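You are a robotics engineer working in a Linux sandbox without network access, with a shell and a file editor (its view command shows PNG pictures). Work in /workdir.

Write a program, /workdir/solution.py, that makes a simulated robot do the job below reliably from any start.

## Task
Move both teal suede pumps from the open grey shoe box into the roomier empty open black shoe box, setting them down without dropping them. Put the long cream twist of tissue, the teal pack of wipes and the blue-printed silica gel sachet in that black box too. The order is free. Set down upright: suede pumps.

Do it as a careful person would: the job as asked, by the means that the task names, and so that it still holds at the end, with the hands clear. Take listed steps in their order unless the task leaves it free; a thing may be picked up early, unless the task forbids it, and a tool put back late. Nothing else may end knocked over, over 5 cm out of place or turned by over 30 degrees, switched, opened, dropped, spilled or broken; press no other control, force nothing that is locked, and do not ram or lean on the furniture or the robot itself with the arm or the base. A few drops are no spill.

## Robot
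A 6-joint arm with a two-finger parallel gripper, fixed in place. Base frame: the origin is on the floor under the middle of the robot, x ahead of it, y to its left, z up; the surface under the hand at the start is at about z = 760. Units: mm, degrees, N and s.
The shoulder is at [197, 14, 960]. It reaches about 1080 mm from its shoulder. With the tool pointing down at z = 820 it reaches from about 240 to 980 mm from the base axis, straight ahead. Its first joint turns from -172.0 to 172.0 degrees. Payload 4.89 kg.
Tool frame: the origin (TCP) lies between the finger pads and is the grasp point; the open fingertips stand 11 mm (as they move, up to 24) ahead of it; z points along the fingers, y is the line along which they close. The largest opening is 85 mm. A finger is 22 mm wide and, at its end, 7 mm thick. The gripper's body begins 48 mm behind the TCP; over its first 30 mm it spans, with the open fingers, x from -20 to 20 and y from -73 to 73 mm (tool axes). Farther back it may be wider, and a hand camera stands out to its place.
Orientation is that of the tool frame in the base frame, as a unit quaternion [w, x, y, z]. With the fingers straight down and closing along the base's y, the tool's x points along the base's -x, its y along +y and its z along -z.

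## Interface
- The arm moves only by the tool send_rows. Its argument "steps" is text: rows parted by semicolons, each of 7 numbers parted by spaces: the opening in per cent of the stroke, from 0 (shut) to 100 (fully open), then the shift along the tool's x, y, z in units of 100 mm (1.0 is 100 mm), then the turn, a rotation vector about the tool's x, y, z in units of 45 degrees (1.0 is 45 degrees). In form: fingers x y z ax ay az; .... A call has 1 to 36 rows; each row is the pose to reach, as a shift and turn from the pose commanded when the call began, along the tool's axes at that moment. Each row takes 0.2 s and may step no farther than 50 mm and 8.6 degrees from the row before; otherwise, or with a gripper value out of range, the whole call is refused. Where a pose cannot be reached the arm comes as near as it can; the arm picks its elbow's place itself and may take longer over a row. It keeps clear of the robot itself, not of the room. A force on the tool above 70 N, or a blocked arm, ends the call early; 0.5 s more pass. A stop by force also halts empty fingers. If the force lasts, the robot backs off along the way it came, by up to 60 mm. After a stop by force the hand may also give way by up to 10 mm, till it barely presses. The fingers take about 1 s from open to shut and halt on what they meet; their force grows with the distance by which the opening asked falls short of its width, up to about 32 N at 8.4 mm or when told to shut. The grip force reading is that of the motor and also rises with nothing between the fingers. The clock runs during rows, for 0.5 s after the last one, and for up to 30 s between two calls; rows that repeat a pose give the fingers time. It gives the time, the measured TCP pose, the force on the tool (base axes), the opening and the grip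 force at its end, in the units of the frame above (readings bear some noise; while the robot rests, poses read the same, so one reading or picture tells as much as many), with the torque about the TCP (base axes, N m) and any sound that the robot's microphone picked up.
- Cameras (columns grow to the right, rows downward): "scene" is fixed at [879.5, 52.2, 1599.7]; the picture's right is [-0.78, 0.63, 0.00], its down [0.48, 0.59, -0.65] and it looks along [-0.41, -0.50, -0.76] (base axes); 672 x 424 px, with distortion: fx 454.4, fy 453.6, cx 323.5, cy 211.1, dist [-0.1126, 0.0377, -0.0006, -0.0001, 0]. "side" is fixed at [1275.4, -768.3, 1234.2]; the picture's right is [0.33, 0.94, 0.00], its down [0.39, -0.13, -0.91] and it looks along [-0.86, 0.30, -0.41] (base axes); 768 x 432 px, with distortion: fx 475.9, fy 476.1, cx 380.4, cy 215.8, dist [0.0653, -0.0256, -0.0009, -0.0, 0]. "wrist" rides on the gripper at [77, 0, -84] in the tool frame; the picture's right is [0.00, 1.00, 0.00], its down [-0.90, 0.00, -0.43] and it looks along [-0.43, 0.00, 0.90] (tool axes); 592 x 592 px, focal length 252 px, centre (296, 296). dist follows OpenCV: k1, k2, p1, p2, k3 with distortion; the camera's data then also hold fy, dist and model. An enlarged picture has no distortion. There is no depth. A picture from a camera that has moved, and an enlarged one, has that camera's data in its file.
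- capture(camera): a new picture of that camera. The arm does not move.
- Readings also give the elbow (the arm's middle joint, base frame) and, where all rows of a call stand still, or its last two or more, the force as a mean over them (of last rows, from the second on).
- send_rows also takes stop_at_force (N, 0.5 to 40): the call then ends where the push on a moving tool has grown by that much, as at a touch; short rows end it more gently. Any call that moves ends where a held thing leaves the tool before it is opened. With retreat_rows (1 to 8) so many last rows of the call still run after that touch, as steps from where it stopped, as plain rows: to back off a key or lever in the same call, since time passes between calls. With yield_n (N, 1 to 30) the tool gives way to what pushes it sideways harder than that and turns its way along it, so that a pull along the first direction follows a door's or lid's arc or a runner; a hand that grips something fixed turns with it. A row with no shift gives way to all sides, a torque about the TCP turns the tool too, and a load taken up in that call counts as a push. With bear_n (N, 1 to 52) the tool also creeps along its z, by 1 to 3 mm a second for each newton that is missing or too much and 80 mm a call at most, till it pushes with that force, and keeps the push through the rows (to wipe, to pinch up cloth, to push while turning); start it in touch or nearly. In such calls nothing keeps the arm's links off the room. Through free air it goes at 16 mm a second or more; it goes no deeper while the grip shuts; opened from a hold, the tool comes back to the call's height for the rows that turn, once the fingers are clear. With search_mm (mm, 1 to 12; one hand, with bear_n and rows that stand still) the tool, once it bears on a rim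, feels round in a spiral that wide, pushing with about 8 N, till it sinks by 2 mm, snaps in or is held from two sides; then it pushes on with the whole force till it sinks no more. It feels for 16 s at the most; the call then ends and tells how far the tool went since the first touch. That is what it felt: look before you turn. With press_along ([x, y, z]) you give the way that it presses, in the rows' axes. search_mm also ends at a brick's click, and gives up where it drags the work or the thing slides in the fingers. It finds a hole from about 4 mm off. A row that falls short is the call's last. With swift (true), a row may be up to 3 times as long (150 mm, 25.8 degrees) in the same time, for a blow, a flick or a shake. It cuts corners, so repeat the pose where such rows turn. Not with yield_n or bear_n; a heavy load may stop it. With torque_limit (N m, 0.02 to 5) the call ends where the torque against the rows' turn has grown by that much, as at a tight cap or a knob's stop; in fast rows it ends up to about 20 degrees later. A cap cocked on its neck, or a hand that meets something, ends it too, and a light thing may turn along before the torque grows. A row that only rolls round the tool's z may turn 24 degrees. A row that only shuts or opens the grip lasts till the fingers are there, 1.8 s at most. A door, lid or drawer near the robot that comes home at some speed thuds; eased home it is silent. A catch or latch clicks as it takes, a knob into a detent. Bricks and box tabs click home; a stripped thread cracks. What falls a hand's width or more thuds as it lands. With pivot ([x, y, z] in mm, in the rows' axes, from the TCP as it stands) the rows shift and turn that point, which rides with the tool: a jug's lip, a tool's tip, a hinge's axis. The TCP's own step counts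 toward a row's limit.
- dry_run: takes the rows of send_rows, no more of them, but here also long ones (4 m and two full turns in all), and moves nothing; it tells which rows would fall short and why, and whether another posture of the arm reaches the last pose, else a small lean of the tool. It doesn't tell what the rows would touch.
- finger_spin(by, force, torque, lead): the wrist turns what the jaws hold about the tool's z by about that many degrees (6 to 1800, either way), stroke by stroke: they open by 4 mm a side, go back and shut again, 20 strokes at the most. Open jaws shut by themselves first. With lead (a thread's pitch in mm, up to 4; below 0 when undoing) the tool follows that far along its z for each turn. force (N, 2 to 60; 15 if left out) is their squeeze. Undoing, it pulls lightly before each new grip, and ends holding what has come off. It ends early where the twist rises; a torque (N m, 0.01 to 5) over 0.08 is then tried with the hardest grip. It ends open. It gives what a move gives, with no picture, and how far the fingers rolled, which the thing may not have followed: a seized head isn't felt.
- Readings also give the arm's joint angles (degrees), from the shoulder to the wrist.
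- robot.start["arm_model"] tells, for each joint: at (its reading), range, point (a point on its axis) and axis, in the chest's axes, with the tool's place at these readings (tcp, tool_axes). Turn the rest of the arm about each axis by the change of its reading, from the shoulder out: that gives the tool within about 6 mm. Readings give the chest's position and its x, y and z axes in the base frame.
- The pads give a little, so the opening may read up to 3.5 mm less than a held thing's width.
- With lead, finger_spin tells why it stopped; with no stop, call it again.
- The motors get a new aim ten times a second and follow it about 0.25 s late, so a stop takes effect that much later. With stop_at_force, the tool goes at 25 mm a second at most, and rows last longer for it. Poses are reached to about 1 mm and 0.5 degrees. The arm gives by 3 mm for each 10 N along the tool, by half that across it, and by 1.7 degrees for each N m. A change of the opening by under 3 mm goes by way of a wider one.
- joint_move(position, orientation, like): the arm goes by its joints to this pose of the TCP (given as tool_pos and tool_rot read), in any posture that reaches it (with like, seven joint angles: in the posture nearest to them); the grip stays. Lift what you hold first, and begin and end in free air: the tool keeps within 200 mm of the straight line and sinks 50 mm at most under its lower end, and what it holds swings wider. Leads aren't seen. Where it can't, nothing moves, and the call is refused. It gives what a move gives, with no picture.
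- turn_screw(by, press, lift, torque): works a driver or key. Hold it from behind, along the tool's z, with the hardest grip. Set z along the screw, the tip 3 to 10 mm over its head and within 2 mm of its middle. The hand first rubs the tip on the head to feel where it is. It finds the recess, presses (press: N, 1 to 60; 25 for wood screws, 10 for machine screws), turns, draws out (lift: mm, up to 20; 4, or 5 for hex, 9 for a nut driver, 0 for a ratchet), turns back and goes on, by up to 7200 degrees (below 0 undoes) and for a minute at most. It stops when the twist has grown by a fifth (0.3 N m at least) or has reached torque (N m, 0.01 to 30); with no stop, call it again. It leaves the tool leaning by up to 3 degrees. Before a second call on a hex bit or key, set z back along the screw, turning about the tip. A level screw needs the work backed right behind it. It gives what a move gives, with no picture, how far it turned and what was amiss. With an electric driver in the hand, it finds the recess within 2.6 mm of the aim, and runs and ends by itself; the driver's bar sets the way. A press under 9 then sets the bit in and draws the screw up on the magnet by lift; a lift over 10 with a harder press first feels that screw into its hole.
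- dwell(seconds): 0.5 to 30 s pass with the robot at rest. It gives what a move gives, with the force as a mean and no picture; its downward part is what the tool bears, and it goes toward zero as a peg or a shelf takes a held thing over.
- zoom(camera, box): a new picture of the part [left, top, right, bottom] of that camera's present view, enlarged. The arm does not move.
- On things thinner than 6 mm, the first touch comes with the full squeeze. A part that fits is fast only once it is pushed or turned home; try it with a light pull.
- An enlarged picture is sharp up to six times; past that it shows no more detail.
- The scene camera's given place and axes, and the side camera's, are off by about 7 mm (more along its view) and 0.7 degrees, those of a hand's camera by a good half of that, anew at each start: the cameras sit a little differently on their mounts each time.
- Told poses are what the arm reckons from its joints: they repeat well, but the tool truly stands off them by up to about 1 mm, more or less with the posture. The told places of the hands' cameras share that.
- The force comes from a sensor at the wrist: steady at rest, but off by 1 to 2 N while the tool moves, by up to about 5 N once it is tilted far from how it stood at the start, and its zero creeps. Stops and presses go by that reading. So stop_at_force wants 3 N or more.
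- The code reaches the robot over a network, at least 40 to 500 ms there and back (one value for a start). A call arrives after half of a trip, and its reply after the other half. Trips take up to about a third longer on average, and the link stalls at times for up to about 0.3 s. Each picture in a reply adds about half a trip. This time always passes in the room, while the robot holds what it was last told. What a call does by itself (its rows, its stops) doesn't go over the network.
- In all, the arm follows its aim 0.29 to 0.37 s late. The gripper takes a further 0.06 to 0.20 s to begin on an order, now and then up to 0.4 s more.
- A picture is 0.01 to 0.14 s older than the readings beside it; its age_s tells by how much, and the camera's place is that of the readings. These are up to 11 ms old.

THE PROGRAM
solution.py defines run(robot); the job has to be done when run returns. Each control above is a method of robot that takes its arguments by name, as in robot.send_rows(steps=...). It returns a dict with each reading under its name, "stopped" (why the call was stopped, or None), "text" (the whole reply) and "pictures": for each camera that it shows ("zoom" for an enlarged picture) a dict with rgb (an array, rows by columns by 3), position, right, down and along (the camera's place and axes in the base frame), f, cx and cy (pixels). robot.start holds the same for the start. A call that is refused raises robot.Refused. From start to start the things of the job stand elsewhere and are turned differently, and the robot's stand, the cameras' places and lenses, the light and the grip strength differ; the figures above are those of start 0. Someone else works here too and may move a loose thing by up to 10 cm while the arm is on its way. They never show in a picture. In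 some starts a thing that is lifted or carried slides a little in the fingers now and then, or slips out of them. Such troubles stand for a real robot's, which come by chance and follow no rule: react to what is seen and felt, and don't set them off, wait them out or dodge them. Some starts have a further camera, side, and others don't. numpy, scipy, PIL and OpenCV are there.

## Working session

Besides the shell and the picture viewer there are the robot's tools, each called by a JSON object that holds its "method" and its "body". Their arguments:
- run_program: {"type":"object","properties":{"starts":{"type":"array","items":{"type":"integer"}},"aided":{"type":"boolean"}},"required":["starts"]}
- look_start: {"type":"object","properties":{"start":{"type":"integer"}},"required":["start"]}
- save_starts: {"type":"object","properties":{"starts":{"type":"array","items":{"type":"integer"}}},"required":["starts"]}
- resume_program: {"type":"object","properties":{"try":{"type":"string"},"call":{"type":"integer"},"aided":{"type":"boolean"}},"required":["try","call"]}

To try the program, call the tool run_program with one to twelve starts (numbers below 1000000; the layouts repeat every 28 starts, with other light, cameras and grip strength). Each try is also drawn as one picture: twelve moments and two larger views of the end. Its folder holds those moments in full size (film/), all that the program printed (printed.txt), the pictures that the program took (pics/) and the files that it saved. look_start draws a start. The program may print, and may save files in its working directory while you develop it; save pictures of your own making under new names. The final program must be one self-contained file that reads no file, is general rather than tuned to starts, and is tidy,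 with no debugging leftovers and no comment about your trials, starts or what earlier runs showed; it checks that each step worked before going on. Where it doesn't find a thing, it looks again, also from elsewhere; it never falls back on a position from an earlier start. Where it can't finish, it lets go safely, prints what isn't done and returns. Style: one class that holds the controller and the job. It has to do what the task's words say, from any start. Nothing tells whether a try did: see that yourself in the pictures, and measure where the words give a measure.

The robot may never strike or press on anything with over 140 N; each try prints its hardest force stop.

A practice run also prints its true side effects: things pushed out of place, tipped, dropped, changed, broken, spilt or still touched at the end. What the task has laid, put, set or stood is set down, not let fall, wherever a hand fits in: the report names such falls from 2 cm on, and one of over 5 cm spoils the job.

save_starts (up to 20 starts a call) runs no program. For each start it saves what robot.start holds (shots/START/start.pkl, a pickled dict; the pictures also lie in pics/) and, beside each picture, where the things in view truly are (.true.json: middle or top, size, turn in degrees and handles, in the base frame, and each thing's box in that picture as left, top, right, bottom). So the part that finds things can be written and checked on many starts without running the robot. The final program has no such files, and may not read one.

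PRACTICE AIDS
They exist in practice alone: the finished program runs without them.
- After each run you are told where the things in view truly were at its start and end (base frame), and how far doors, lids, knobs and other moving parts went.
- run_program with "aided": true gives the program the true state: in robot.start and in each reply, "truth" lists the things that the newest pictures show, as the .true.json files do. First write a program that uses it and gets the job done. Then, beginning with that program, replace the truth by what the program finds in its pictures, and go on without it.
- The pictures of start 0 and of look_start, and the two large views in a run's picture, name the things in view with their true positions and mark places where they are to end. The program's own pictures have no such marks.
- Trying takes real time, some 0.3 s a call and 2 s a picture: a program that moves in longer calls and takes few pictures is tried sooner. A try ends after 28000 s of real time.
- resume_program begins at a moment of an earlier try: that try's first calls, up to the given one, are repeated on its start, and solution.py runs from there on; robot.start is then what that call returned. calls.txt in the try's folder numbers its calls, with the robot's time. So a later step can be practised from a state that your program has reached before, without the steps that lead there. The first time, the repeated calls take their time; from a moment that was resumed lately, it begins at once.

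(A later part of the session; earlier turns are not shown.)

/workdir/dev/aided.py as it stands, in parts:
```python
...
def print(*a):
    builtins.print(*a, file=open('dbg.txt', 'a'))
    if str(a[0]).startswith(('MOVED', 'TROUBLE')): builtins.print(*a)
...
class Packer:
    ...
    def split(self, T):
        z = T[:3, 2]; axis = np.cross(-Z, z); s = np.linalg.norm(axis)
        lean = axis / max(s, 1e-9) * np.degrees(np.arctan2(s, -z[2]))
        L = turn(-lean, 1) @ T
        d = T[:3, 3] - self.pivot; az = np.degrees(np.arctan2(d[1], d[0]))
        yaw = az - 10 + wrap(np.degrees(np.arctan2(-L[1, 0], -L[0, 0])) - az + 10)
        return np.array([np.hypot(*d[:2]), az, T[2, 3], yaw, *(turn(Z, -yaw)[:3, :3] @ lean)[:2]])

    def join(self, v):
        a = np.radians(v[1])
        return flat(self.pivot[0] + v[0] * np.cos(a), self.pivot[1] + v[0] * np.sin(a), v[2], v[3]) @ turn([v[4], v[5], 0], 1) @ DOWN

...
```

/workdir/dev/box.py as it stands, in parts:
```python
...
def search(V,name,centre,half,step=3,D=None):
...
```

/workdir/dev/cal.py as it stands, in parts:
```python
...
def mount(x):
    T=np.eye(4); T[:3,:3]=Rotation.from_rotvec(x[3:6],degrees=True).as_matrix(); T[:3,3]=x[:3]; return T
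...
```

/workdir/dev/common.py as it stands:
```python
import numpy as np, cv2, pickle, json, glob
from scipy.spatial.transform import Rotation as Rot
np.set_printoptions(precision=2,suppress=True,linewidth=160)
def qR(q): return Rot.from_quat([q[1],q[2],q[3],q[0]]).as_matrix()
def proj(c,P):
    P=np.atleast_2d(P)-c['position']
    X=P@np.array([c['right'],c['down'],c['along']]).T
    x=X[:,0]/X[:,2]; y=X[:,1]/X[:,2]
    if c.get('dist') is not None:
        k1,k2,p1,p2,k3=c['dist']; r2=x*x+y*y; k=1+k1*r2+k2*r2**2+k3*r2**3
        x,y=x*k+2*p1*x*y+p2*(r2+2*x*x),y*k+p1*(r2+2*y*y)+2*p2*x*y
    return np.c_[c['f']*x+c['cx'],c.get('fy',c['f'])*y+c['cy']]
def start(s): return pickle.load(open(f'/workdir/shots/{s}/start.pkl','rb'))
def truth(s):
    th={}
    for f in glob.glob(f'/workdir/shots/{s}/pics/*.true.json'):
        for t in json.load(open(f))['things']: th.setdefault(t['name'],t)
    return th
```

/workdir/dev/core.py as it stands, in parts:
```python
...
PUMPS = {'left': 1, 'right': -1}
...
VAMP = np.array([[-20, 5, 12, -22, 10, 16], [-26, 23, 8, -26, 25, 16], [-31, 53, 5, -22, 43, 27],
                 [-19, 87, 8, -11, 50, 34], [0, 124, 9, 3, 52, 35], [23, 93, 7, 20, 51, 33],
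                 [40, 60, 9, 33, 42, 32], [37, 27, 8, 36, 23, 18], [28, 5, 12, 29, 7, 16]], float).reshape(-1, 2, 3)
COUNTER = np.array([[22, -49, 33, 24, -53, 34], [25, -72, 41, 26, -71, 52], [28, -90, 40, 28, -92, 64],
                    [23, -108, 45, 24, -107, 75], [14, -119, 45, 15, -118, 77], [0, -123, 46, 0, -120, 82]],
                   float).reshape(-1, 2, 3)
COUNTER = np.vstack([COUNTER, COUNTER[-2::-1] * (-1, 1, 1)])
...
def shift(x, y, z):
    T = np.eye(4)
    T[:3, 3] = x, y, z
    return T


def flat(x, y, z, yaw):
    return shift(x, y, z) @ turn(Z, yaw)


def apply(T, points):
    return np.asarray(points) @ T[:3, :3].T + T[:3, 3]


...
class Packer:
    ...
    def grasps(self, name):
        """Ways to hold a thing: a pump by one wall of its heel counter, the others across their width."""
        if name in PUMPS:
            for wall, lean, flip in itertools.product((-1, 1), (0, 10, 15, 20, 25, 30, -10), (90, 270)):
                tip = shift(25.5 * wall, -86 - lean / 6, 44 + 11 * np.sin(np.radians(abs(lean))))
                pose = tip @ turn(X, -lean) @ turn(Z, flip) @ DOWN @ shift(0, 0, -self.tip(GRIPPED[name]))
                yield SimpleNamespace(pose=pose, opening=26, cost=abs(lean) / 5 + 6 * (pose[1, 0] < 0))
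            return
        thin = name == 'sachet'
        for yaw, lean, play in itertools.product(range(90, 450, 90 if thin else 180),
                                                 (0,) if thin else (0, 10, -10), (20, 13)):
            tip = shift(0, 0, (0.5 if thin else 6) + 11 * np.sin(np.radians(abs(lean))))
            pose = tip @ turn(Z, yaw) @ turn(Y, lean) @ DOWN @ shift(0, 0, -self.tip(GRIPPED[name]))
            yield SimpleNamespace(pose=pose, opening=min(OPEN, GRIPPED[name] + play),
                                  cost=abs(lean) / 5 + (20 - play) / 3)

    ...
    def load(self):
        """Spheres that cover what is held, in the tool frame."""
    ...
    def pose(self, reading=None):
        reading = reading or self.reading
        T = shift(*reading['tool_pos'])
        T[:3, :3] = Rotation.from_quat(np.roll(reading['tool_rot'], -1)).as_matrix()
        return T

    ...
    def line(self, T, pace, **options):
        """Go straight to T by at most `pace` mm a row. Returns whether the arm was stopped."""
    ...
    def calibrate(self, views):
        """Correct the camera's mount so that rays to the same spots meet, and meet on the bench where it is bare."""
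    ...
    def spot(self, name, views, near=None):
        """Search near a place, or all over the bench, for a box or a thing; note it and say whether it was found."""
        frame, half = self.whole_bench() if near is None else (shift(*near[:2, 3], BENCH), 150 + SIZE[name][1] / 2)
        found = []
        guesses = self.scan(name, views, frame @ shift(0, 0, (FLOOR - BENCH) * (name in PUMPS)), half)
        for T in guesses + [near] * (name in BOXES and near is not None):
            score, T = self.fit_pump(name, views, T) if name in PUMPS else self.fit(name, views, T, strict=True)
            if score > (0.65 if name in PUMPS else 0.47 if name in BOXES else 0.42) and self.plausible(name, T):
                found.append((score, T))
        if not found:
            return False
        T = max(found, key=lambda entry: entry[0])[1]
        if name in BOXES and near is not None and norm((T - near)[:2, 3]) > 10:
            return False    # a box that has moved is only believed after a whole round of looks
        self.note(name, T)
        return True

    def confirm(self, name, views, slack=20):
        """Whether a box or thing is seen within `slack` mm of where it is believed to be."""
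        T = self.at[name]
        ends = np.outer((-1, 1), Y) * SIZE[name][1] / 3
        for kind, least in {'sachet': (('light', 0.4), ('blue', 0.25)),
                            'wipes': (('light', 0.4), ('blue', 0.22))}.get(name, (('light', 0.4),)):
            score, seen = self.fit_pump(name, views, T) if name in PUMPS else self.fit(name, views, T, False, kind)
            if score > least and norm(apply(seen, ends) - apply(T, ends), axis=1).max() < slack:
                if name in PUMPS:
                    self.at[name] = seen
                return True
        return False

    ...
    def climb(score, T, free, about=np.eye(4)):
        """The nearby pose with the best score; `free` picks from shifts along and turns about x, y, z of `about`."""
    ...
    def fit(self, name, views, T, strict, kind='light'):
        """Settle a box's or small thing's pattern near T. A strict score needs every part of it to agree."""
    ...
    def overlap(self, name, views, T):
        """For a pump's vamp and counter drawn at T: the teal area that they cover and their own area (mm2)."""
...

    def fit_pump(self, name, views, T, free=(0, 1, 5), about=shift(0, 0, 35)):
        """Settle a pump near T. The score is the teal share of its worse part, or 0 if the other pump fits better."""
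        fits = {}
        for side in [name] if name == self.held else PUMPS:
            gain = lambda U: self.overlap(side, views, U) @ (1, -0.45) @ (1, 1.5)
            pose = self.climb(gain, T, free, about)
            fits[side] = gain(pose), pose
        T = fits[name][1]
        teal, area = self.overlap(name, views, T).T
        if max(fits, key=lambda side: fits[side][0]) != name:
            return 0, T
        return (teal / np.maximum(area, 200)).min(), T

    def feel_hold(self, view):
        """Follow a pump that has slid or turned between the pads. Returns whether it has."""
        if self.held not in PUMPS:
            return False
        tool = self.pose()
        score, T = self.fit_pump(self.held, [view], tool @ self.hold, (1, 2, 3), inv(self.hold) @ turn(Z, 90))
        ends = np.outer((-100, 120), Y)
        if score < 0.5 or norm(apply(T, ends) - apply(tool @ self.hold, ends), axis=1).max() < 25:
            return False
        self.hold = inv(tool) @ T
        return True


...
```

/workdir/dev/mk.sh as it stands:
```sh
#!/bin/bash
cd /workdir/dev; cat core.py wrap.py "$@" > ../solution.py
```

{"method": "run_program", "body": {"starts": [56004,71200,340037,5432,918291,27010]}}

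```text
start 56004: the program ran to its end; ended at 350 s after 116 calls; force stops 0; side effects: none; picture: runs/012_start56004/film.png
truly, at the start (base frame, mm): left suede pump middle [572.0, -668.0, 803.0], turned 52.0 degrees; black shoe box top [731.0, -378.0, 762.0], turned -136.0 degrees; right suede pump middle [542.0, -718.0, 803.0], turned -128.0 degrees; tissue twist middle [263.0, -496.0, 777.0], turned -128.0 degrees; leather pump box middle [731.0, -378.0, 809.0], turned -136.0 degrees; sealed wipes pack middle [603.0, -234.0, 773.0], turned 41.0 degrees; silica gel sachet middle [627.0, -93.0, 762.0], turned -111.0 degrees
truly, at the end (base frame, mm): left suede pump middle [762.0, -352.0, 803.0], turned 41.0 degrees; black shoe box top [731.0, -377.0, 762.0], turned -136.0 degrees; right suede pump middle [703.0, -404.0, 803.0], turned -137.0 degrees; tissue twist middle [779.0, -378.0, 810.0], turned -53.0 degrees; leather pump box middle [731.0, -377.0, 809.0], turned -136.0 degrees; sealed wipes pack middle [714.0, -396.0, 801.0], turned 47.0 degrees; silica gel sachet middle [668.0, -374.0, 764.0], turned 44.0 degrees; shoe box lid middle [923.0, -282.0, 909.0], turned -136.0 degrees; shoe box middle [923.0, -282.0, 893.0], turned -135.0 degrees; bottle cap middle [813.0, -694.0, 877.0], turned -135.0 degrees; shoe box lid middle [923.0, -279.0, 819.0], turned -136.0 degrees; polishing rag middle [713.0, -681.0, 764.0], its own corners [[636.0, -642.0, 766.0], [675.0, -603.0, 766.0], [781.0, -720.0, 784.0], [747.0, -752.0, 772.0]], 34% lying open; small bottle middle [813.0, -694.0, 821.0], turned -135.0 degrees; shoe box middle [557.0, -693.0, 809.0], turned -131.0 degrees; shoe box middle [923.0, -279.0, 804.0], turned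 -136.0 degrees; pen middle [882.0, -609.0, 764.0], turned -137.0 degrees
T pick ('right',) it was moved
Done: all five things lie in the black box and the pumps stand upright.

start 71200: the program ran to its end; ended at 312 s after 116 calls; force stops 0; side effects: none; picture: runs/012_start71200/film.png
truly, at the start (base frame, mm): left suede pump middle [537.0, -703.0, 803.0], turned 52.0 degrees; black shoe box top [742.0, -460.0, 762.0], turned -137.0 degrees; right suede pump middle [506.0, -753.0, 803.0], turned -128.0 degrees; tissue twist middle [289.0, -416.0, 777.0], turned 46.0 degrees; leather pump box middle [742.0, -460.0, 809.0], turned -137.0 degrees; sealed wipes pack middle [412.0, -554.0, 773.0], turned -133.0 degrees; silica gel sachet middle [560.0, -252.0, 762.0], turned -165.0 degrees; shoe box lid middle [888.0, -317.0, 909.0], turned -136.0 degrees
truly, at the end (base frame, mm): left suede pump middle [770.0, -436.0, 803.0], turned 42.0 degrees; black shoe box top [742.0, -459.0, 762.0], turned -137.0 degrees; right suede pump middle [711.0, -486.0, 803.0], turned -139.0 degrees; tissue twist middle [787.0, -459.0, 809.0], turned 122.0 degrees; leather pump box middle [742.0, -459.0, 809.0], turned -137.0 degrees; sealed wipes pack middle [724.0, -476.0, 801.0], turned 47.0 degrees; silica gel sachet middle [679.0, -452.0, 764.0], turned -48.0 degrees; bottle cap middle [778.0, -730.0, 877.0], turned -135.0 degrees; shoe box lid middle [888.0, -317.0, 909.0], turned -136.0 degrees; shoe box middle [888.0, -317.0, 893.0], turned -135.0 degrees; small bottle middle [778.0, -730.0, 821.0], turned -135.0 degrees; polishing rag middle [678.0, -716.0, 764.0], its own corners [[601.0, -677.0, 766.0], [639.0, -638.0, 766.0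], [746.0, -755.0, 784.0], [712.0, -788.0, 772.0]], 34% lying open; pen middle [847.0, -644.0, 764.0], turned -137.0 degrees; shoe box lid middle [888.0, -314.0, 819.0], turned -136.0 degrees; tape roll middle [778.0, -730.0, 782.0], turned -135.0 degrees; shoe box middle [520.0, -730.0, 809.0], turned -131.0 degrees
T pick ('right',) it was moved
Done: all five things lie in the black box and the pumps stand upright.

start 340037: the program ran to its end; ended at 341 s after 116 calls; force stops 0; side effects: none; picture: runs/012_start340037/film.png
truly, at the start (base frame, mm): left suede pump middle [607.0, -633.0, 803.0], turned 52.0 degrees; black shoe box top [813.0, -389.0, 762.0], turned -137.0 degrees; right suede pump middle [577.0, -682.0, 803.0], turned -128.0 degrees; tissue twist middle [475.0, -258.0, 777.0], turned -142.0 degrees; leather pump box middle [813.0, -389.0, 809.0], turned -137.0 degrees; sealed wipes pack middle [592.0, -93.0, 773.0], turned 128.0 degrees; silica gel sachet middle [631.0, -297.0, 762.0], turned -85.0 degrees
truly, at the end (base frame, mm): left suede pump middle [843.0, -366.0, 803.0], turned 40.0 degrees; black shoe box top [812.0, -389.0, 762.0], turned -137.0 degrees; right suede pump middle [784.0, -417.0, 803.0], turned -138.0 degrees; tissue twist middle [859.0, -394.0, 810.0], turned -56.0 degrees; leather pump box middle [812.0, -389.0, 809.0], turned -137.0 degrees; sealed wipes pack middle [792.0, -411.0, 801.0], turned -138.0 degrees; silica gel sachet middle [749.0, -388.0, 764.0], turned 44.0 degrees; bottle cap middle [849.0, -659.0, 877.0], turned -135.0 degrees; shoe box lid middle [959.0, -247.0, 909.0], turned -136.0 degrees; shoe box middle [958.0, -247.0, 893.0], turned -135.0 degrees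; small bottle middle [849.0, -659.0, 821.0], turned -135.0 degrees; polishing rag middle [749.0, -645.0, 764.0], its own corners [[672.0, -606.0, 766.0], [710.0, -568.0, 766.0], [816.0, -684.0, 784.0], [783.0, -717.0, 772.0]], 34% lying open; pen middle [918.0, -573.0, 764.0], turned -137.0 degrees; tape roll middle [849.0, -659.0, 782.0], turned -135.0 degrees; shoe box lid middle [958.0, -244.0, 819.0], turned -136.0 degrees; shoe box middle [592.0, -658.0, 809.0], turned -131.0 degrees
T pick ('right',) it was moved
Done: all five things lie in the black box and the pumps stand upright.

start 5432: the program ran to its end; ended at 319 s after 106 calls; force stops 0; side effects: none; picture: runs/012_start5432/film.png
truly, at the start (base frame, mm): left suede pump middle [572.0, -668.0, 803.0], turned 52.0 degrees; black shoe box top [777.0, -425.0, 762.0], turned -137.0 degrees; right suede pump middle [542.0, -718.0, 803.0], turned -128.0 degrees; tissue twist middle [226.0, -541.0, 777.0], turned -150.0 degrees; leather pump box middle [777.0, -425.0, 809.0], turned -137.0 degrees; sealed wipes pack middle [435.0, -238.0, 773.0], turned 2.0 degrees; silica gel sachet middle [618.0, -257.0, 762.0], turned 90.0 degrees
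truly, at the end (base frame, mm): left suede pump middle [806.0, -400.0, 803.0], turned 41.0 degrees; right suede pump middle [747.0, -452.0, 803.0], turned -139.0 degrees; tissue twist middle [823.0, -423.0, 809.0], turned -55.0 degrees; leather pump box middle [777.0, -424.0, 809.0], turned -137.0 degrees; sealed wipes pack middle [759.0, -442.0, 801.0], turned 46.0 degrees; silica gel sachet middle [716.0, -420.0, 764.0], turned -137.0 degrees; bottle cap middle [813.0, -694.0, 877.0], turned -135.0 degrees; shoe box lid middle [923.0, -282.0, 909.0], turned -136.0 degrees; shoe box middle [923.0, -282.0, 893.0], turned -135.0 degrees; small bottle middle [813.0, -694.0, 821.0], turned -135.0 degrees; polishing rag middle [713.0, -681.0, 764.0], its own corners [[636.0, -642.0, 766.0], [675.0, -603.0, 766.0], [781.0, -720.0, 784.0], [747.0, -752.0, 772.0]], 34% lying open; pen middle [882.0, -609.0, 764.0], turned -137.0 degrees; shoe box lid middle [923.0, -279.0, 819.0], turned -136.0 degrees; tape roll middle [813.0, -694.0, 782.0], turned -135.0 degrees; shoe box middle [557.0, -693.0, 809.0], turned -131.0 degrees; hang tag middle [978.0, -550.0, 789.0], turned -178.0 degrees
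T pick ('right',) it was moved
Done: all five things lie in the black box and the pumps stand upright.

start 918291: the program ran to its end; ended at 331 s after 103 calls; force stops 0; side effects: none; picture: runs/012_start918291/film.png
truly, at the start (base frame, mm): left suede pump middle [572.0, -597.0, 803.0], turned 52.0 degrees; black shoe box top [777.0, -354.0, 762.0], turned -137.0 degrees; right suede pump middle [542.0, -647.0, 803.0], turned -128.0 degrees; tissue twist middle [405.0, -286.0, 777.0], turned 15.0 degrees; leather pump box middle [777.0, -354.0, 809.0], turned -137.0 degrees; sealed wipes pack middle [503.0, -101.0, 773.0], turned 45.0 degrees; silica gel sachet middle [602.0, -233.0, 762.0], turned -85.0 degrees; shoe box lid middle [320.0, -803.0, 1088.0], turned -135.0 degrees; packed size 39 shoe box middle [320.0, -804.0, 1073.0], turned -135.0 degrees; shoe box lid middle [311.0, -809.0, 998.0], turned -135.0 degrees; shoe box middle [311.0, -809.0, 983.0], turned -135.0 degrees; shoe box lid middle [310.0, -813.0, 909.0], turned -135.0 degrees; shoe box middle [310.0, -813.0, 893.0], turned -135.0 degrees
truly, at the end (base frame, mm): left suede pump middle [806.0, -329.0, 803.0], turned 43.0 degrees; black shoe box top [777.0, -352.0, 762.0], turned -137.0 degrees; right suede pump middle [747.0, -380.0, 803.0], turned -138.0 degrees; tissue twist middle [824.0, -354.0, 809.0], turned -56.0 degrees; leather pump box middle [777.0, -352.0, 809.0], turned -137.0 degrees; sealed wipes pack middle [759.0, -370.0, 801.0], turned 46.0 degrees; silica gel sachet middle [715.0, -346.0, 764.0], turned 43.0 degrees; bottle cap middle [813.0, -624.0, 877.0], turned -135.0 degrees; shoe box lid middle [923.0, -211.0, 909.0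], turned -136.0 degrees; shoe box middle [923.0, -211.0, 893.0], turned -135.0 degrees; small bottle middle [813.0, -624.0, 821.0], turned -135.0 degrees; polishing rag middle [713.0, -610.0, 764.0], its own corners [[636.0, -571.0, 766.0], [675.0, -532.0, 766.0], [781.0, -649.0, 784.0], [747.0, -682.0, 772.0]], 34% lying open; pen middle [882.0, -538.0, 764.0], turned -137.0 degrees; shoe box lid middle [923.0, -208.0, 819.0], turned -136.0 degrees; tape roll middle [813.0, -624.0, 782.0], turned -135.0 degrees; hang tag middle [978.0, -479.0, 789.0], turned -178.0 degrees
Done: all five things lie in the black box and the pumps stand upright.

start 27010: the program ran to its end; ended at 290 s after 102 calls; force stops 0; side effects: none; picture: runs/012_start27010/film.png
truly, at the start (base frame, mm): left suede pump middle [537.0, -703.0, 803.0], turned 52.0 degrees; black shoe box top [642.0, -451.0, 762.0], turned -36.0 degrees; right suede pump middle [506.0, -753.0, 803.0], turned -128.0 degrees; tissue twist middle [307.0, -591.0, 777.0], turned 22.0 degrees; leather pump box middle [642.0, -451.0, 809.0], turned -36.0 degrees; sealed wipes pack middle [319.0, -401.0, 773.0], turned 114.0 degrees; silica gel sachet middle [385.0, -285.0, 762.0], turned -175.0 degrees
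truly, at the end (base frame, mm): left suede pump middle [672.0, -475.0, 803.0], turned -37.0 degrees; black shoe box top [643.0, -451.0, 762.0], turned -36.0 degrees; right suede pump middle [609.0, -426.0, 803.0], turned 141.0 degrees; tissue twist middle [651.0, -496.0, 809.0], turned 45.0 degrees; leather pump box middle [643.0, -451.0, 809.0], turned -36.0 degrees; sealed wipes pack middle [620.0, -436.0, 801.0], turned 143.0 degrees; silica gel sachet middle [641.0, -394.0, 764.0], turned -127.0 degrees; shoe box lid middle [888.0, -317.0, 909.0], turned -136.0 degrees; bottle cap middle [778.0, -730.0, 877.0], turned -135.0 degrees; shoe box middle [888.0, -317.0, 893.0], turned -135.0 degrees; shoe box lid middle [888.0, -314.0, 819.0], turned -136.0 degrees; small bottle middle [778.0, -730.0, 821.0], turned -135.0 degrees; pen middle [847.0, -644.0, 764.0], turned -137.0 degrees; polishing rag middle [678.0, -716.0, 764.0], its own corners [[601.0, -677.0, 766.0], [639.0, -638.0, 766.0], [746.0, -755.0, 784.0], [712.0, -788.0, 772.0]], 34% lying open; tape roll middle [778.0, -730.0, 782.0], turned -135.0 degrees; hang tag middle [943.0, -585.0, 789.0], turned -178.0 degrees
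Done: all five things lie in the black box and the pumps stand upright.
```

```bash
cd /workdir/runs; ls -d 012*; grep -h -A8 "^  pick right" 012_start56004/dbg.txt | cut -c1-150 | head -24; grep -h -A12 "drag" 012_start56004/dbg.txt 012_start340037/dbg.txt | cut -c1-150 | head -50
```

```text
012_start27010
012_start340037
012_start5432
012_start56004
012_start71200
012_start918291
  pick right 
    choose_grasp right  => G<-26 -86 68 y-90 t0> o26 c6.0
    . 161.7 <488 -647 970 y141 t0> -> <488 -647 971 y141 t0> F [-0.1, 0.4, 0.6] w 85.3  
    . 163.7 <488 -647 971 y141 t0> -> <488 -647 971 y141 t0> F [0.5, 1.2, 1.0] w 25.5  
    . 168.6 <488 -647 875 y141 t0> -> <488 -647 876 y141 t0> F [-0.4, 0.5, 0.8] w 25.5  
    LOOK 16
    fit_pump right [1] <539 -720 762 y-129 t0>  => (0.38 <542 -722 762 y-129 t0>)
    confirm right [1] slack=11 => False
  pick right  RAISED Trouble('it was moved')
  let_go  
    . 171.3 <488 -647 926 y141 t0> -> <488 -646 926 y141 t0> F [0.7, 0.7, -0.1] w 25.5  
  find right 
    . 175.2 <609 -635 1046 y-131 t0> -> <608 -634 1045 y-131 t0> F [0.0, 0.7, 0.9] w 85.3  
    LOOK 17
    fit grey [1] <558 -692 760 y48 t0> strict=True => (0.64 <558 -693 760 y48 t0>)
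    fit grey [1] <637 -594 760 y53 t0> strict=True => (0 <637 -594 760 y53 t0>)
    fit grey [1] <673 -628 760 y45 t0> strict=True => (0 <673 -628 760 y45 t0>)
--
  pick right 
    choose_grasp right  => G<-26 -86 68 y-90 t0> o26 c6.0
    . 182.1 <488 -647 970 y141 t0> -> <488 -647 971 y141 t0> F [1.0, 0.4, 0.9] w 85.3  
    . 184.1 <488 -647 971 y141 t0> -> <488 -647 971 y141 t1> F [1.4, 0.4, 1.0] w 26.4  
    . 189.2 <488 -647 875 y141 t0> -> <489 -647 876 y141 t1> F [0.3, 0.7, 0.6] w 26.4  
    . 192.2 <488 -647 830 y141 t0> -> <488 -647 830 y141 t0> F [0.7, -0.3, 0.9] w 26.4  
    drag wipes 
      . 279.0 <601 -233 926 y105 t0> -> <601 -234 926 y105 t0> F [0.0, 0.0, 1.0] w 85.3  
      . 281.4 <601 -234 926 y105 t0> -> <601 -234 926 y105 t0> F [0.4, 0.5, 0.4] w 0.0  
      . 286.8 <601 -233 824 y105 t0> -> <602 -233 824 y105 t0> F [0.6, 0.3, 0.2] w 0.0  
      . 290.3 <601 -233 798 y105 t0> -> <602 -233 810 y105 t0> F [0.7, 0.7, 1.2] w 0.0 stopped in row 13: the force on the tool changed by as much as 
      . 292.2 <602 -233 810 y105 t0> -> <602 -233 810 y105 t0> F [-0.5, 0.9, 5.4] w 0.0  
      . 296.0 <560 -198 810 y105 t0> -> <561 -199 810 y105 t0> F [2.0, -1.2, 7.0] w 0.0  
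      . 299.0 <561 -199 926 y105 t0> -> <560 -198 924 y105 t0> F [0.2, 0.0, 0.6] w 0.0  
  find wipes 
    . 301.3 <573 -274 1046 y100 t0> -> <573 -273 1046 y100 t0> F [-0.1, 0.4, -0.1] w 84.7  
    LOOK 26
    fit wipes [1] <562 -198 760 y120 t0> strict=True => (0.84 <563 -199 760 y129 t0>)
    fit wipes [1] <753 -251 760 y90 t0> strict=True => (0 <753 -251 760 y90 t0>)
--
    drag sachet 
      . 46.1 <631 -298 926 y165 t0> -> <631 -299 926 y165 t0> F [-0.6, 0.5, 0.5] w 85.1  
      . 48.4 <631 -299 926 y165 t0> -> <631 -299 927 y165 t0> F [-0.8, 0.4, 1.0] w 0.0  
      . 54.3 <631 -298 802 y165 t0> -> <632 -299 802 y165 t0> F [-0.4, 0.3, 0.9] w 0.0  
      . 57.7 <631 -298 776 y165 t0> -> <631 -299 788 y165 t0> F [-0.2, -0.3, 1.4] w 0.0 stopped in row 13: the force on the tool changed by as much as
      . 59.6 <631 -299 788 y165 t0> -> <631 -299 788 y165 t0> F [-1.5, 0.5, 7.9] w 0.0  
      . 63.3 <641 -245 788 y165 t0> -> <641 -245 788 y165 t0> F [-1.5, -1.3, 4.8] w 0.0  
      . 66.6 <641 -245 926 y165 t0> -> <640 -244 924 y165 t0> F [-0.3, 0.2, -0.1] w 0.0  
  find sachet 
    . 69.2 <685 -307 1046 y125 t0> -> <685 -308 1046 y125 t0> F [-0.5, 0.4, 0.4] w 85.1  
    LOOK 7
    fit sachet [1] <641 -250 760 y0 t0> strict=True => (0.81 <641 -249 760 y5 t0>)
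    fit sachet [1] <515 -220 760 y0 t0> strict=True => (0.02 <516 -220 760 y49 t0>)
```

View /workdir/runs/012_start56004/film.png

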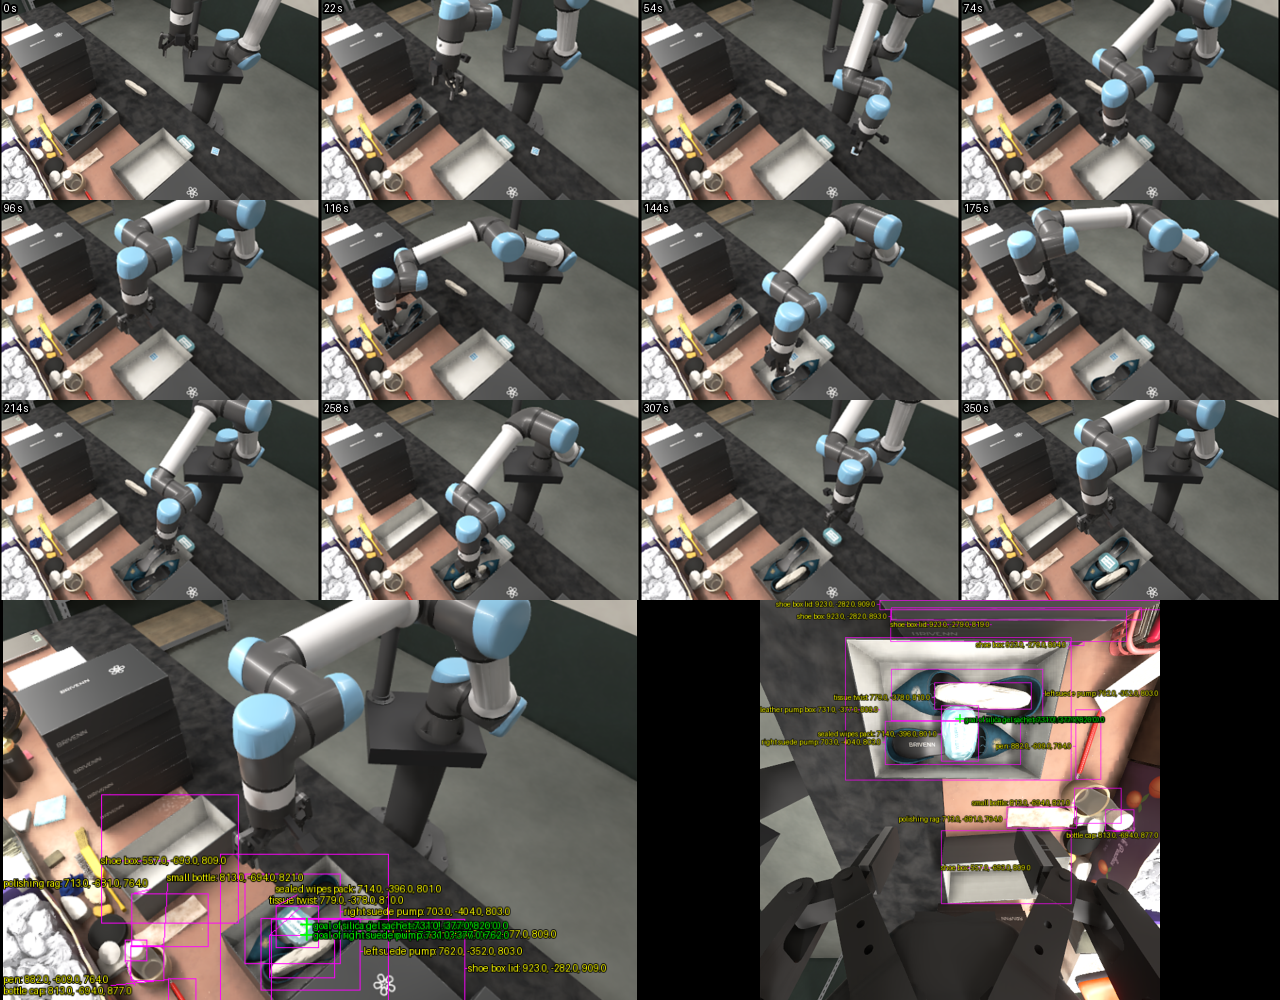

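```bash
cd /workdir/dev; cat ../runs/012_start56004/pics/002_wrist.json; python - <<'E'
from common import *
d=start(0); print(d['arm_model']['range'], d['arm_model']['at'])
E
cat > replay.py <<'E'
import glob, json, re, pickle, cv2, numpy as np, os
from core import *
np.set_printoptions(precision=2,suppress=True,linewidth=170)
S0=pickle.load(open('/workdir/shots/0/start.pkl','rb'))
def campose(p):
    U,_,V=np.linalg.svd(np.array([p['right'],p['down'],p['along']]).T); T=shift(*p['position']); T[:3,:3]=U@V; return T
def reading(T,w): return dict(tool_pos=T[:3,3],tool_rot=np.roll(Rotation.from_matrix(T[:3,:3]).as_quat(),1),grip_width=w)
_P=Packer(SimpleNamespace(start=S0)); CAM=inv(_P.pose())@campose(S0['pictures']['wrist'])
class Run:
    def __init__(s,d):
        s.d=d='/workdir/runs/'+d; s.files=sorted(glob.glob(d+'/pics/*_wrist.png')); s.lines=open(d+'/dbg.txt').read().split('\n')
        s.width={0:85}; s.line={}; w=85
        for i,l in enumerate(s.lines):
            m=re.search(r'\] w ([\d.]+)',l)
            if m: w=float(m[1])
            m=re.search(r'LOOK (\d+)',l)
            if m: s.width[int(m[1])]=w; s.line[int(m[1])]=i
        s.P=Packer(SimpleNamespace(start=S0))
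        if os.path.exists(d+'/mount.npy'): s.P.mount=np.load(d+'/mount.npy')
        else: s.P.calibrate([s.view(i) for i in range(6)]); np.save(d+'/mount.npy',s.P.mount)
    def view(s,n):
        p=json.load(open(s.files[n][:-3]+'json')); p=p.get('camera',p) if isinstance(p.get('camera'),dict) else p
        p['rgb']=cv2.imread(s.files[n])[...,::-1].copy()
        s.P.reading=reading(campose(p)@inv(CAM),s.width[n]); return s.P.view(p,s.P.reading)
    def after(s,n,k=1): return s.lines[s.line[n]+k].strip()
    def looks(s,pat): return [n for n in s.line if re.search(pat,' '.join(l.strip() for l in s.lines[s.line[n]+1:s.line[n]+4]).split('LOOK')[0])]
def poses(l): return [flat(*map(float,m)) for m in re.findall(r'<(-?\d+) (-?\d+) (-?\d+) y(-?\d+) t-?\d+>',l)]
def draw(v,name,T,col=(255,255,0)):
    im=v.rgb.copy()
    for part in (VAMP,COUNTER):
        q=apply(inv(v.pose)@T,part*(PUMPS[name],1,1))@v.K.T; q=(q[...,:2]/np.maximum(q[...,2:],20)).astype(np.int32)
        for k in (0,1): cv2.polylines(im,[q[:,k].copy()],False,col,1)
    return im
def sheet(ims,cols,size=400,out='t.png'):
    ims=[cv2.resize(i,(size,size),interpolation=cv2.INTER_AREA) for i in ims]
    while len(ims)%cols: ims.append(ims[0]*0)
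    cv2.imwrite(out,np.vstack([np.hstack(ims[i:i+cols]) for i in range(0,len(ims),cols)])[...,::-1])
E
cat > low.py <<'E'
from replay import *
ims=[]
for d in sorted(os.listdir('/workdir/runs')):
    if not d.startswith('012'): continue
    R=Run(d)
    for n in R.looks(r'confirm (left|right) \[1\] slack'):
        name=R.after(n).split()[1]; T=poses(R.after(n))[0]; v=R.view(n)
        print(d,name,R.P.overlap(name,[v],T).ravel(),R.after(n)[-36:])
        if name=='right': ims.append(draw(v,name,T))
sheet(ims,3,450)
E
python low.py
```

```text
{"position": [286.5, -427.3, 1244.3], "right": [0.8836, 0.4684, -0.001], "down": [0.4229, -0.797, 0.4312], "along": [0.2012, -0.3813, -0.9023], "f": 252.5, "cx": 296.0, "cy": 296.0, "age_s": 0.033}[[-170.0, 170.0], [-95.0, 112.0], [0.0, 0.0], [2.0, 164.0], [-66.0, 273.0], [-170.0, 170.0], [-175.0, 175.0]] [-84.37, 8.72, 0.0, 87.12, 95.96, 90.0, -84.32]
012_start27010 left [ 193.05  324.32 1322.23 1384.9 ] t0>  => (0.62 <532 -706 762 y53 t0>)
012_start27010 right [1330.45 1572.46  951.71 1054.45] >  => (0.86 <503 -756 762 y-129 t0>)
012_start340037 left [ 147.22  260.74 1123.86 1288.9 ] t0>  => (0.61 <605 -638 762 y52 t0>)
012_start340037 right [170.47 219.45 241.91 793.78]  t0>  => (0 <577 -688 762 y-129 t0>)
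012_start5432 left [ 216.79  353.83 1172.95 1372.89] t0>  => (0.65 <569 -672 762 y53 t0>)
012_start5432 right [171.61 188.25 273.22 823.43]  t0>  => (0 <542 -723 762 y-128 t0>)
012_start56004 left [ 207.85  325.74 1202.05 1316.42] t0>  => (0.64 <569 -672 762 y53 t0>)
012_start56004 right [223.71 347.84 219.15 806.27] >  => (0.38 <542 -722 762 y-129 t0>)
012_start71200 left [ 151.35  270.27 1193.43 1389.52] t0>  => (0.60 <533 -706 762 y52 t0>)
012_start71200 right [150.84 192.51 236.88 866.52]  t0>  => (0 <506 -759 762 y-127 t0>)
012_start918291 left [ 299.25  446.86 1133.55 1164.76] t0>  => (0.73 <569 -600 762 y53 t0>)
012_start918291 right [2051.66 2717.18  668.85  816.62] >  => (0.77 <539 -651 762 y-128 t0>)
```

View /workdir/dev/t.png

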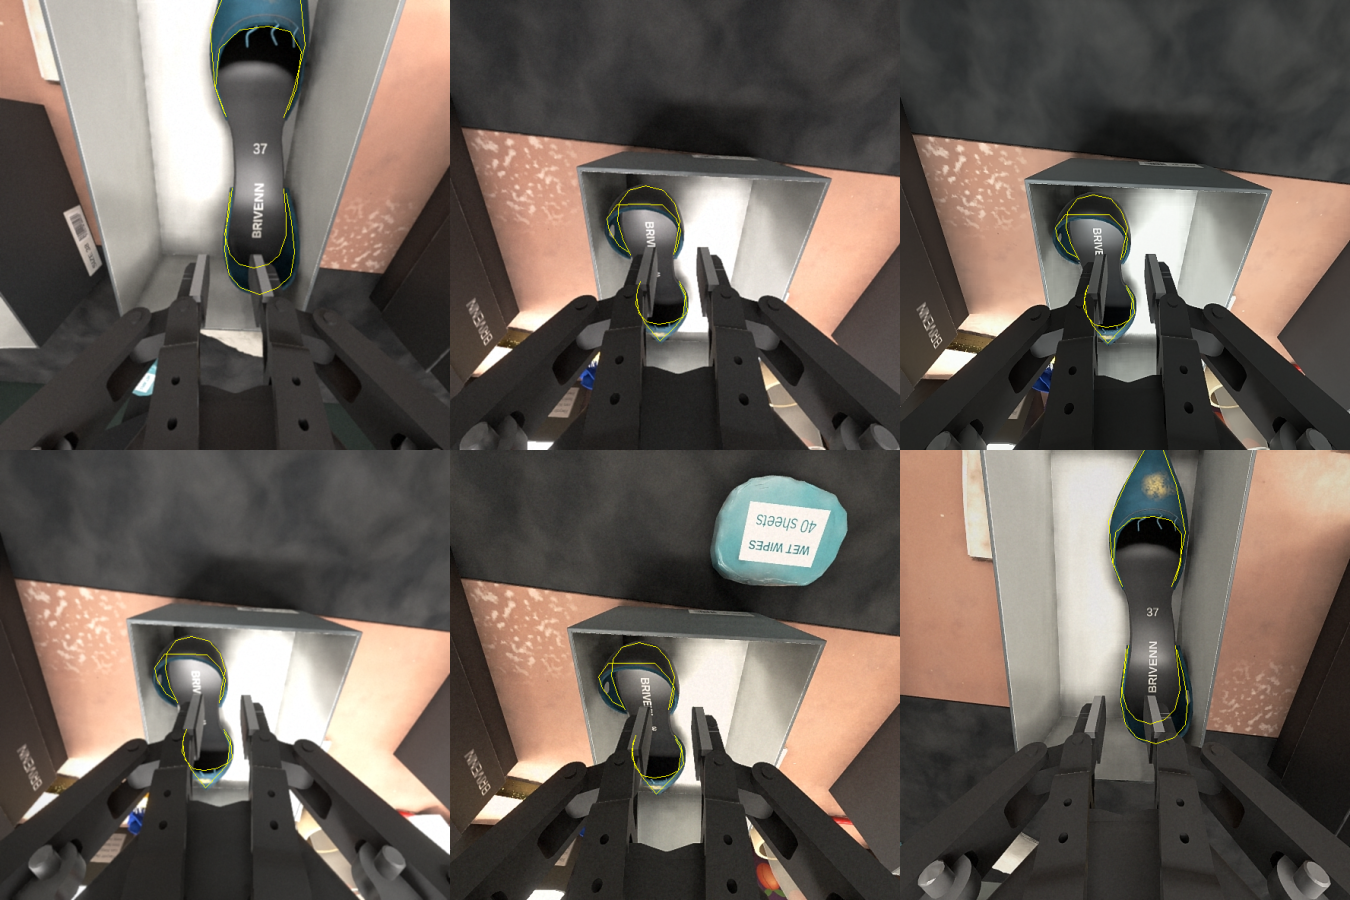

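```bash
cd /workdir/dev && python - <<'E'
s=open('core.py').read()
def rep(a,b):
    global s
    assert s.count(a)==1,(s.count(a),a)
    s=s.replace(a,b)
rep("""cost=abs(lean) / 5 + 6 * (pose[1, 0] < 0))""","""cost=abs(lean) / 5 + 3 * (pose[1, 0] < 0))""")
i=s.index("    def fit_pump(self"); j=s.index("    def feel_hold(")
s=s[:i]+'''    def fit_pump(self, name, views, T, strict, free=(0, 1, 5), about=shift(0, 0, 35)):
        """Settle a pump near T and score its teal share. A strict score is that of its worse part,
        or 0 if the other pump of the pair fits better."""
        fits = {}
        for side in PUMPS if strict else [name]:
            gain = lambda U: self.overlap(side, views, U) @ (1, -0.45) @ (1, 1.5)
            pose = self.climb(gain, T, free, about)
            fits[side] = gain(pose), pose
        T = fits[name][1]
        teal, area = self.overlap(name, views, T).T
        shares = teal / np.maximum(area, 200)
        return (shares.min() * (max(fits, key=lambda side: fits[side][0]) == name) if strict else shares.mean()), T

'''+s[j:]
rep("""self.fit_pump(name, views, T) if name in PUMPS else self.fit(name, views, T, strict=True)""","""(self.fit_pump if name in PUMPS else self.fit)(name, views, T, True)""")
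rep("""self.fit_pump(name, views, T) if name in PUMPS else self.fit(name, views, T, False, kind)""","""self.fit_pump(name, views, T, False) if name in PUMPS else self.fit(name, views, T, False, kind)""")
rep("""[view], tool @ self.hold, (1, 2, 3),""","""[view], tool @ self.hold, False, (1, 2, 3),""")
open('core.py','w').write(s)
E
cat > summ2.py <<'E'
import sys,glob,re,numpy as np
for d in sorted(glob.glob('/workdir/runs/%s_*'%sys.argv[1])):
    t=open(d+'/dbg.txt').read(); out=[]
    for n in ('sachet','tissue','wipes'):
        P=[(float(a),float(b)) for s,a,b in re.findall(r'fit %s \[\d\] <[^>]*> (?:strict=)?True +=> \((0\.[5-9]\d) <(-?\d+) (-?\d+)'%n,t)]
        out.append('%s %.0f'%(n[0],np.ptp(P,axis=0).max() if P else -1))
    print(d[14:].ljust(16),*out,'| early',*re.findall(r'lower <[^>]*> .*=> (\S+)',t),'| w',*re.findall(r'w ([\d.]+) .*\n +lower',t), '| snd' if re.search(r"\['",t) else '')
E
python summ2.py 012; ./mk.sh
```

```text
012_start27010   s 0 t 5 w 4 | early 0.17 1.32 1.53 5.12 -0.77 | w 33.9 6.7 6.7 31.6 65.2 
012_start340037  s 50 t 1 w 3 | early 0.07 1.22 0.33 5.52 -0.37 | w 36.5 6.8 6.8 30.8 64.8 
012_start5432    s 0 t 3 w 1 | early 0.97 0.72 0.33 3.02 0.43 | w 35.8 6.7 6.7 31.4 65.3 
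012_start56004   s 0 t 1 w 41 | early -0.03 0.72 0.63 4.62 -0.67 | w 36.0 6.7 6.7 30.7 65.2 
012_start71200   s 0 t 1 w 40 | early -0.93 -0.58 0.33 3.92 -0.87 | w 34.1 6.8 6.8 31.6 65.3 
012_start918291  s 1 t 1 w 4 | early 0.97 1.30 -1.00 5.05 0.33 | w 36.0 6.4 7.2 31.6 65.2 
```

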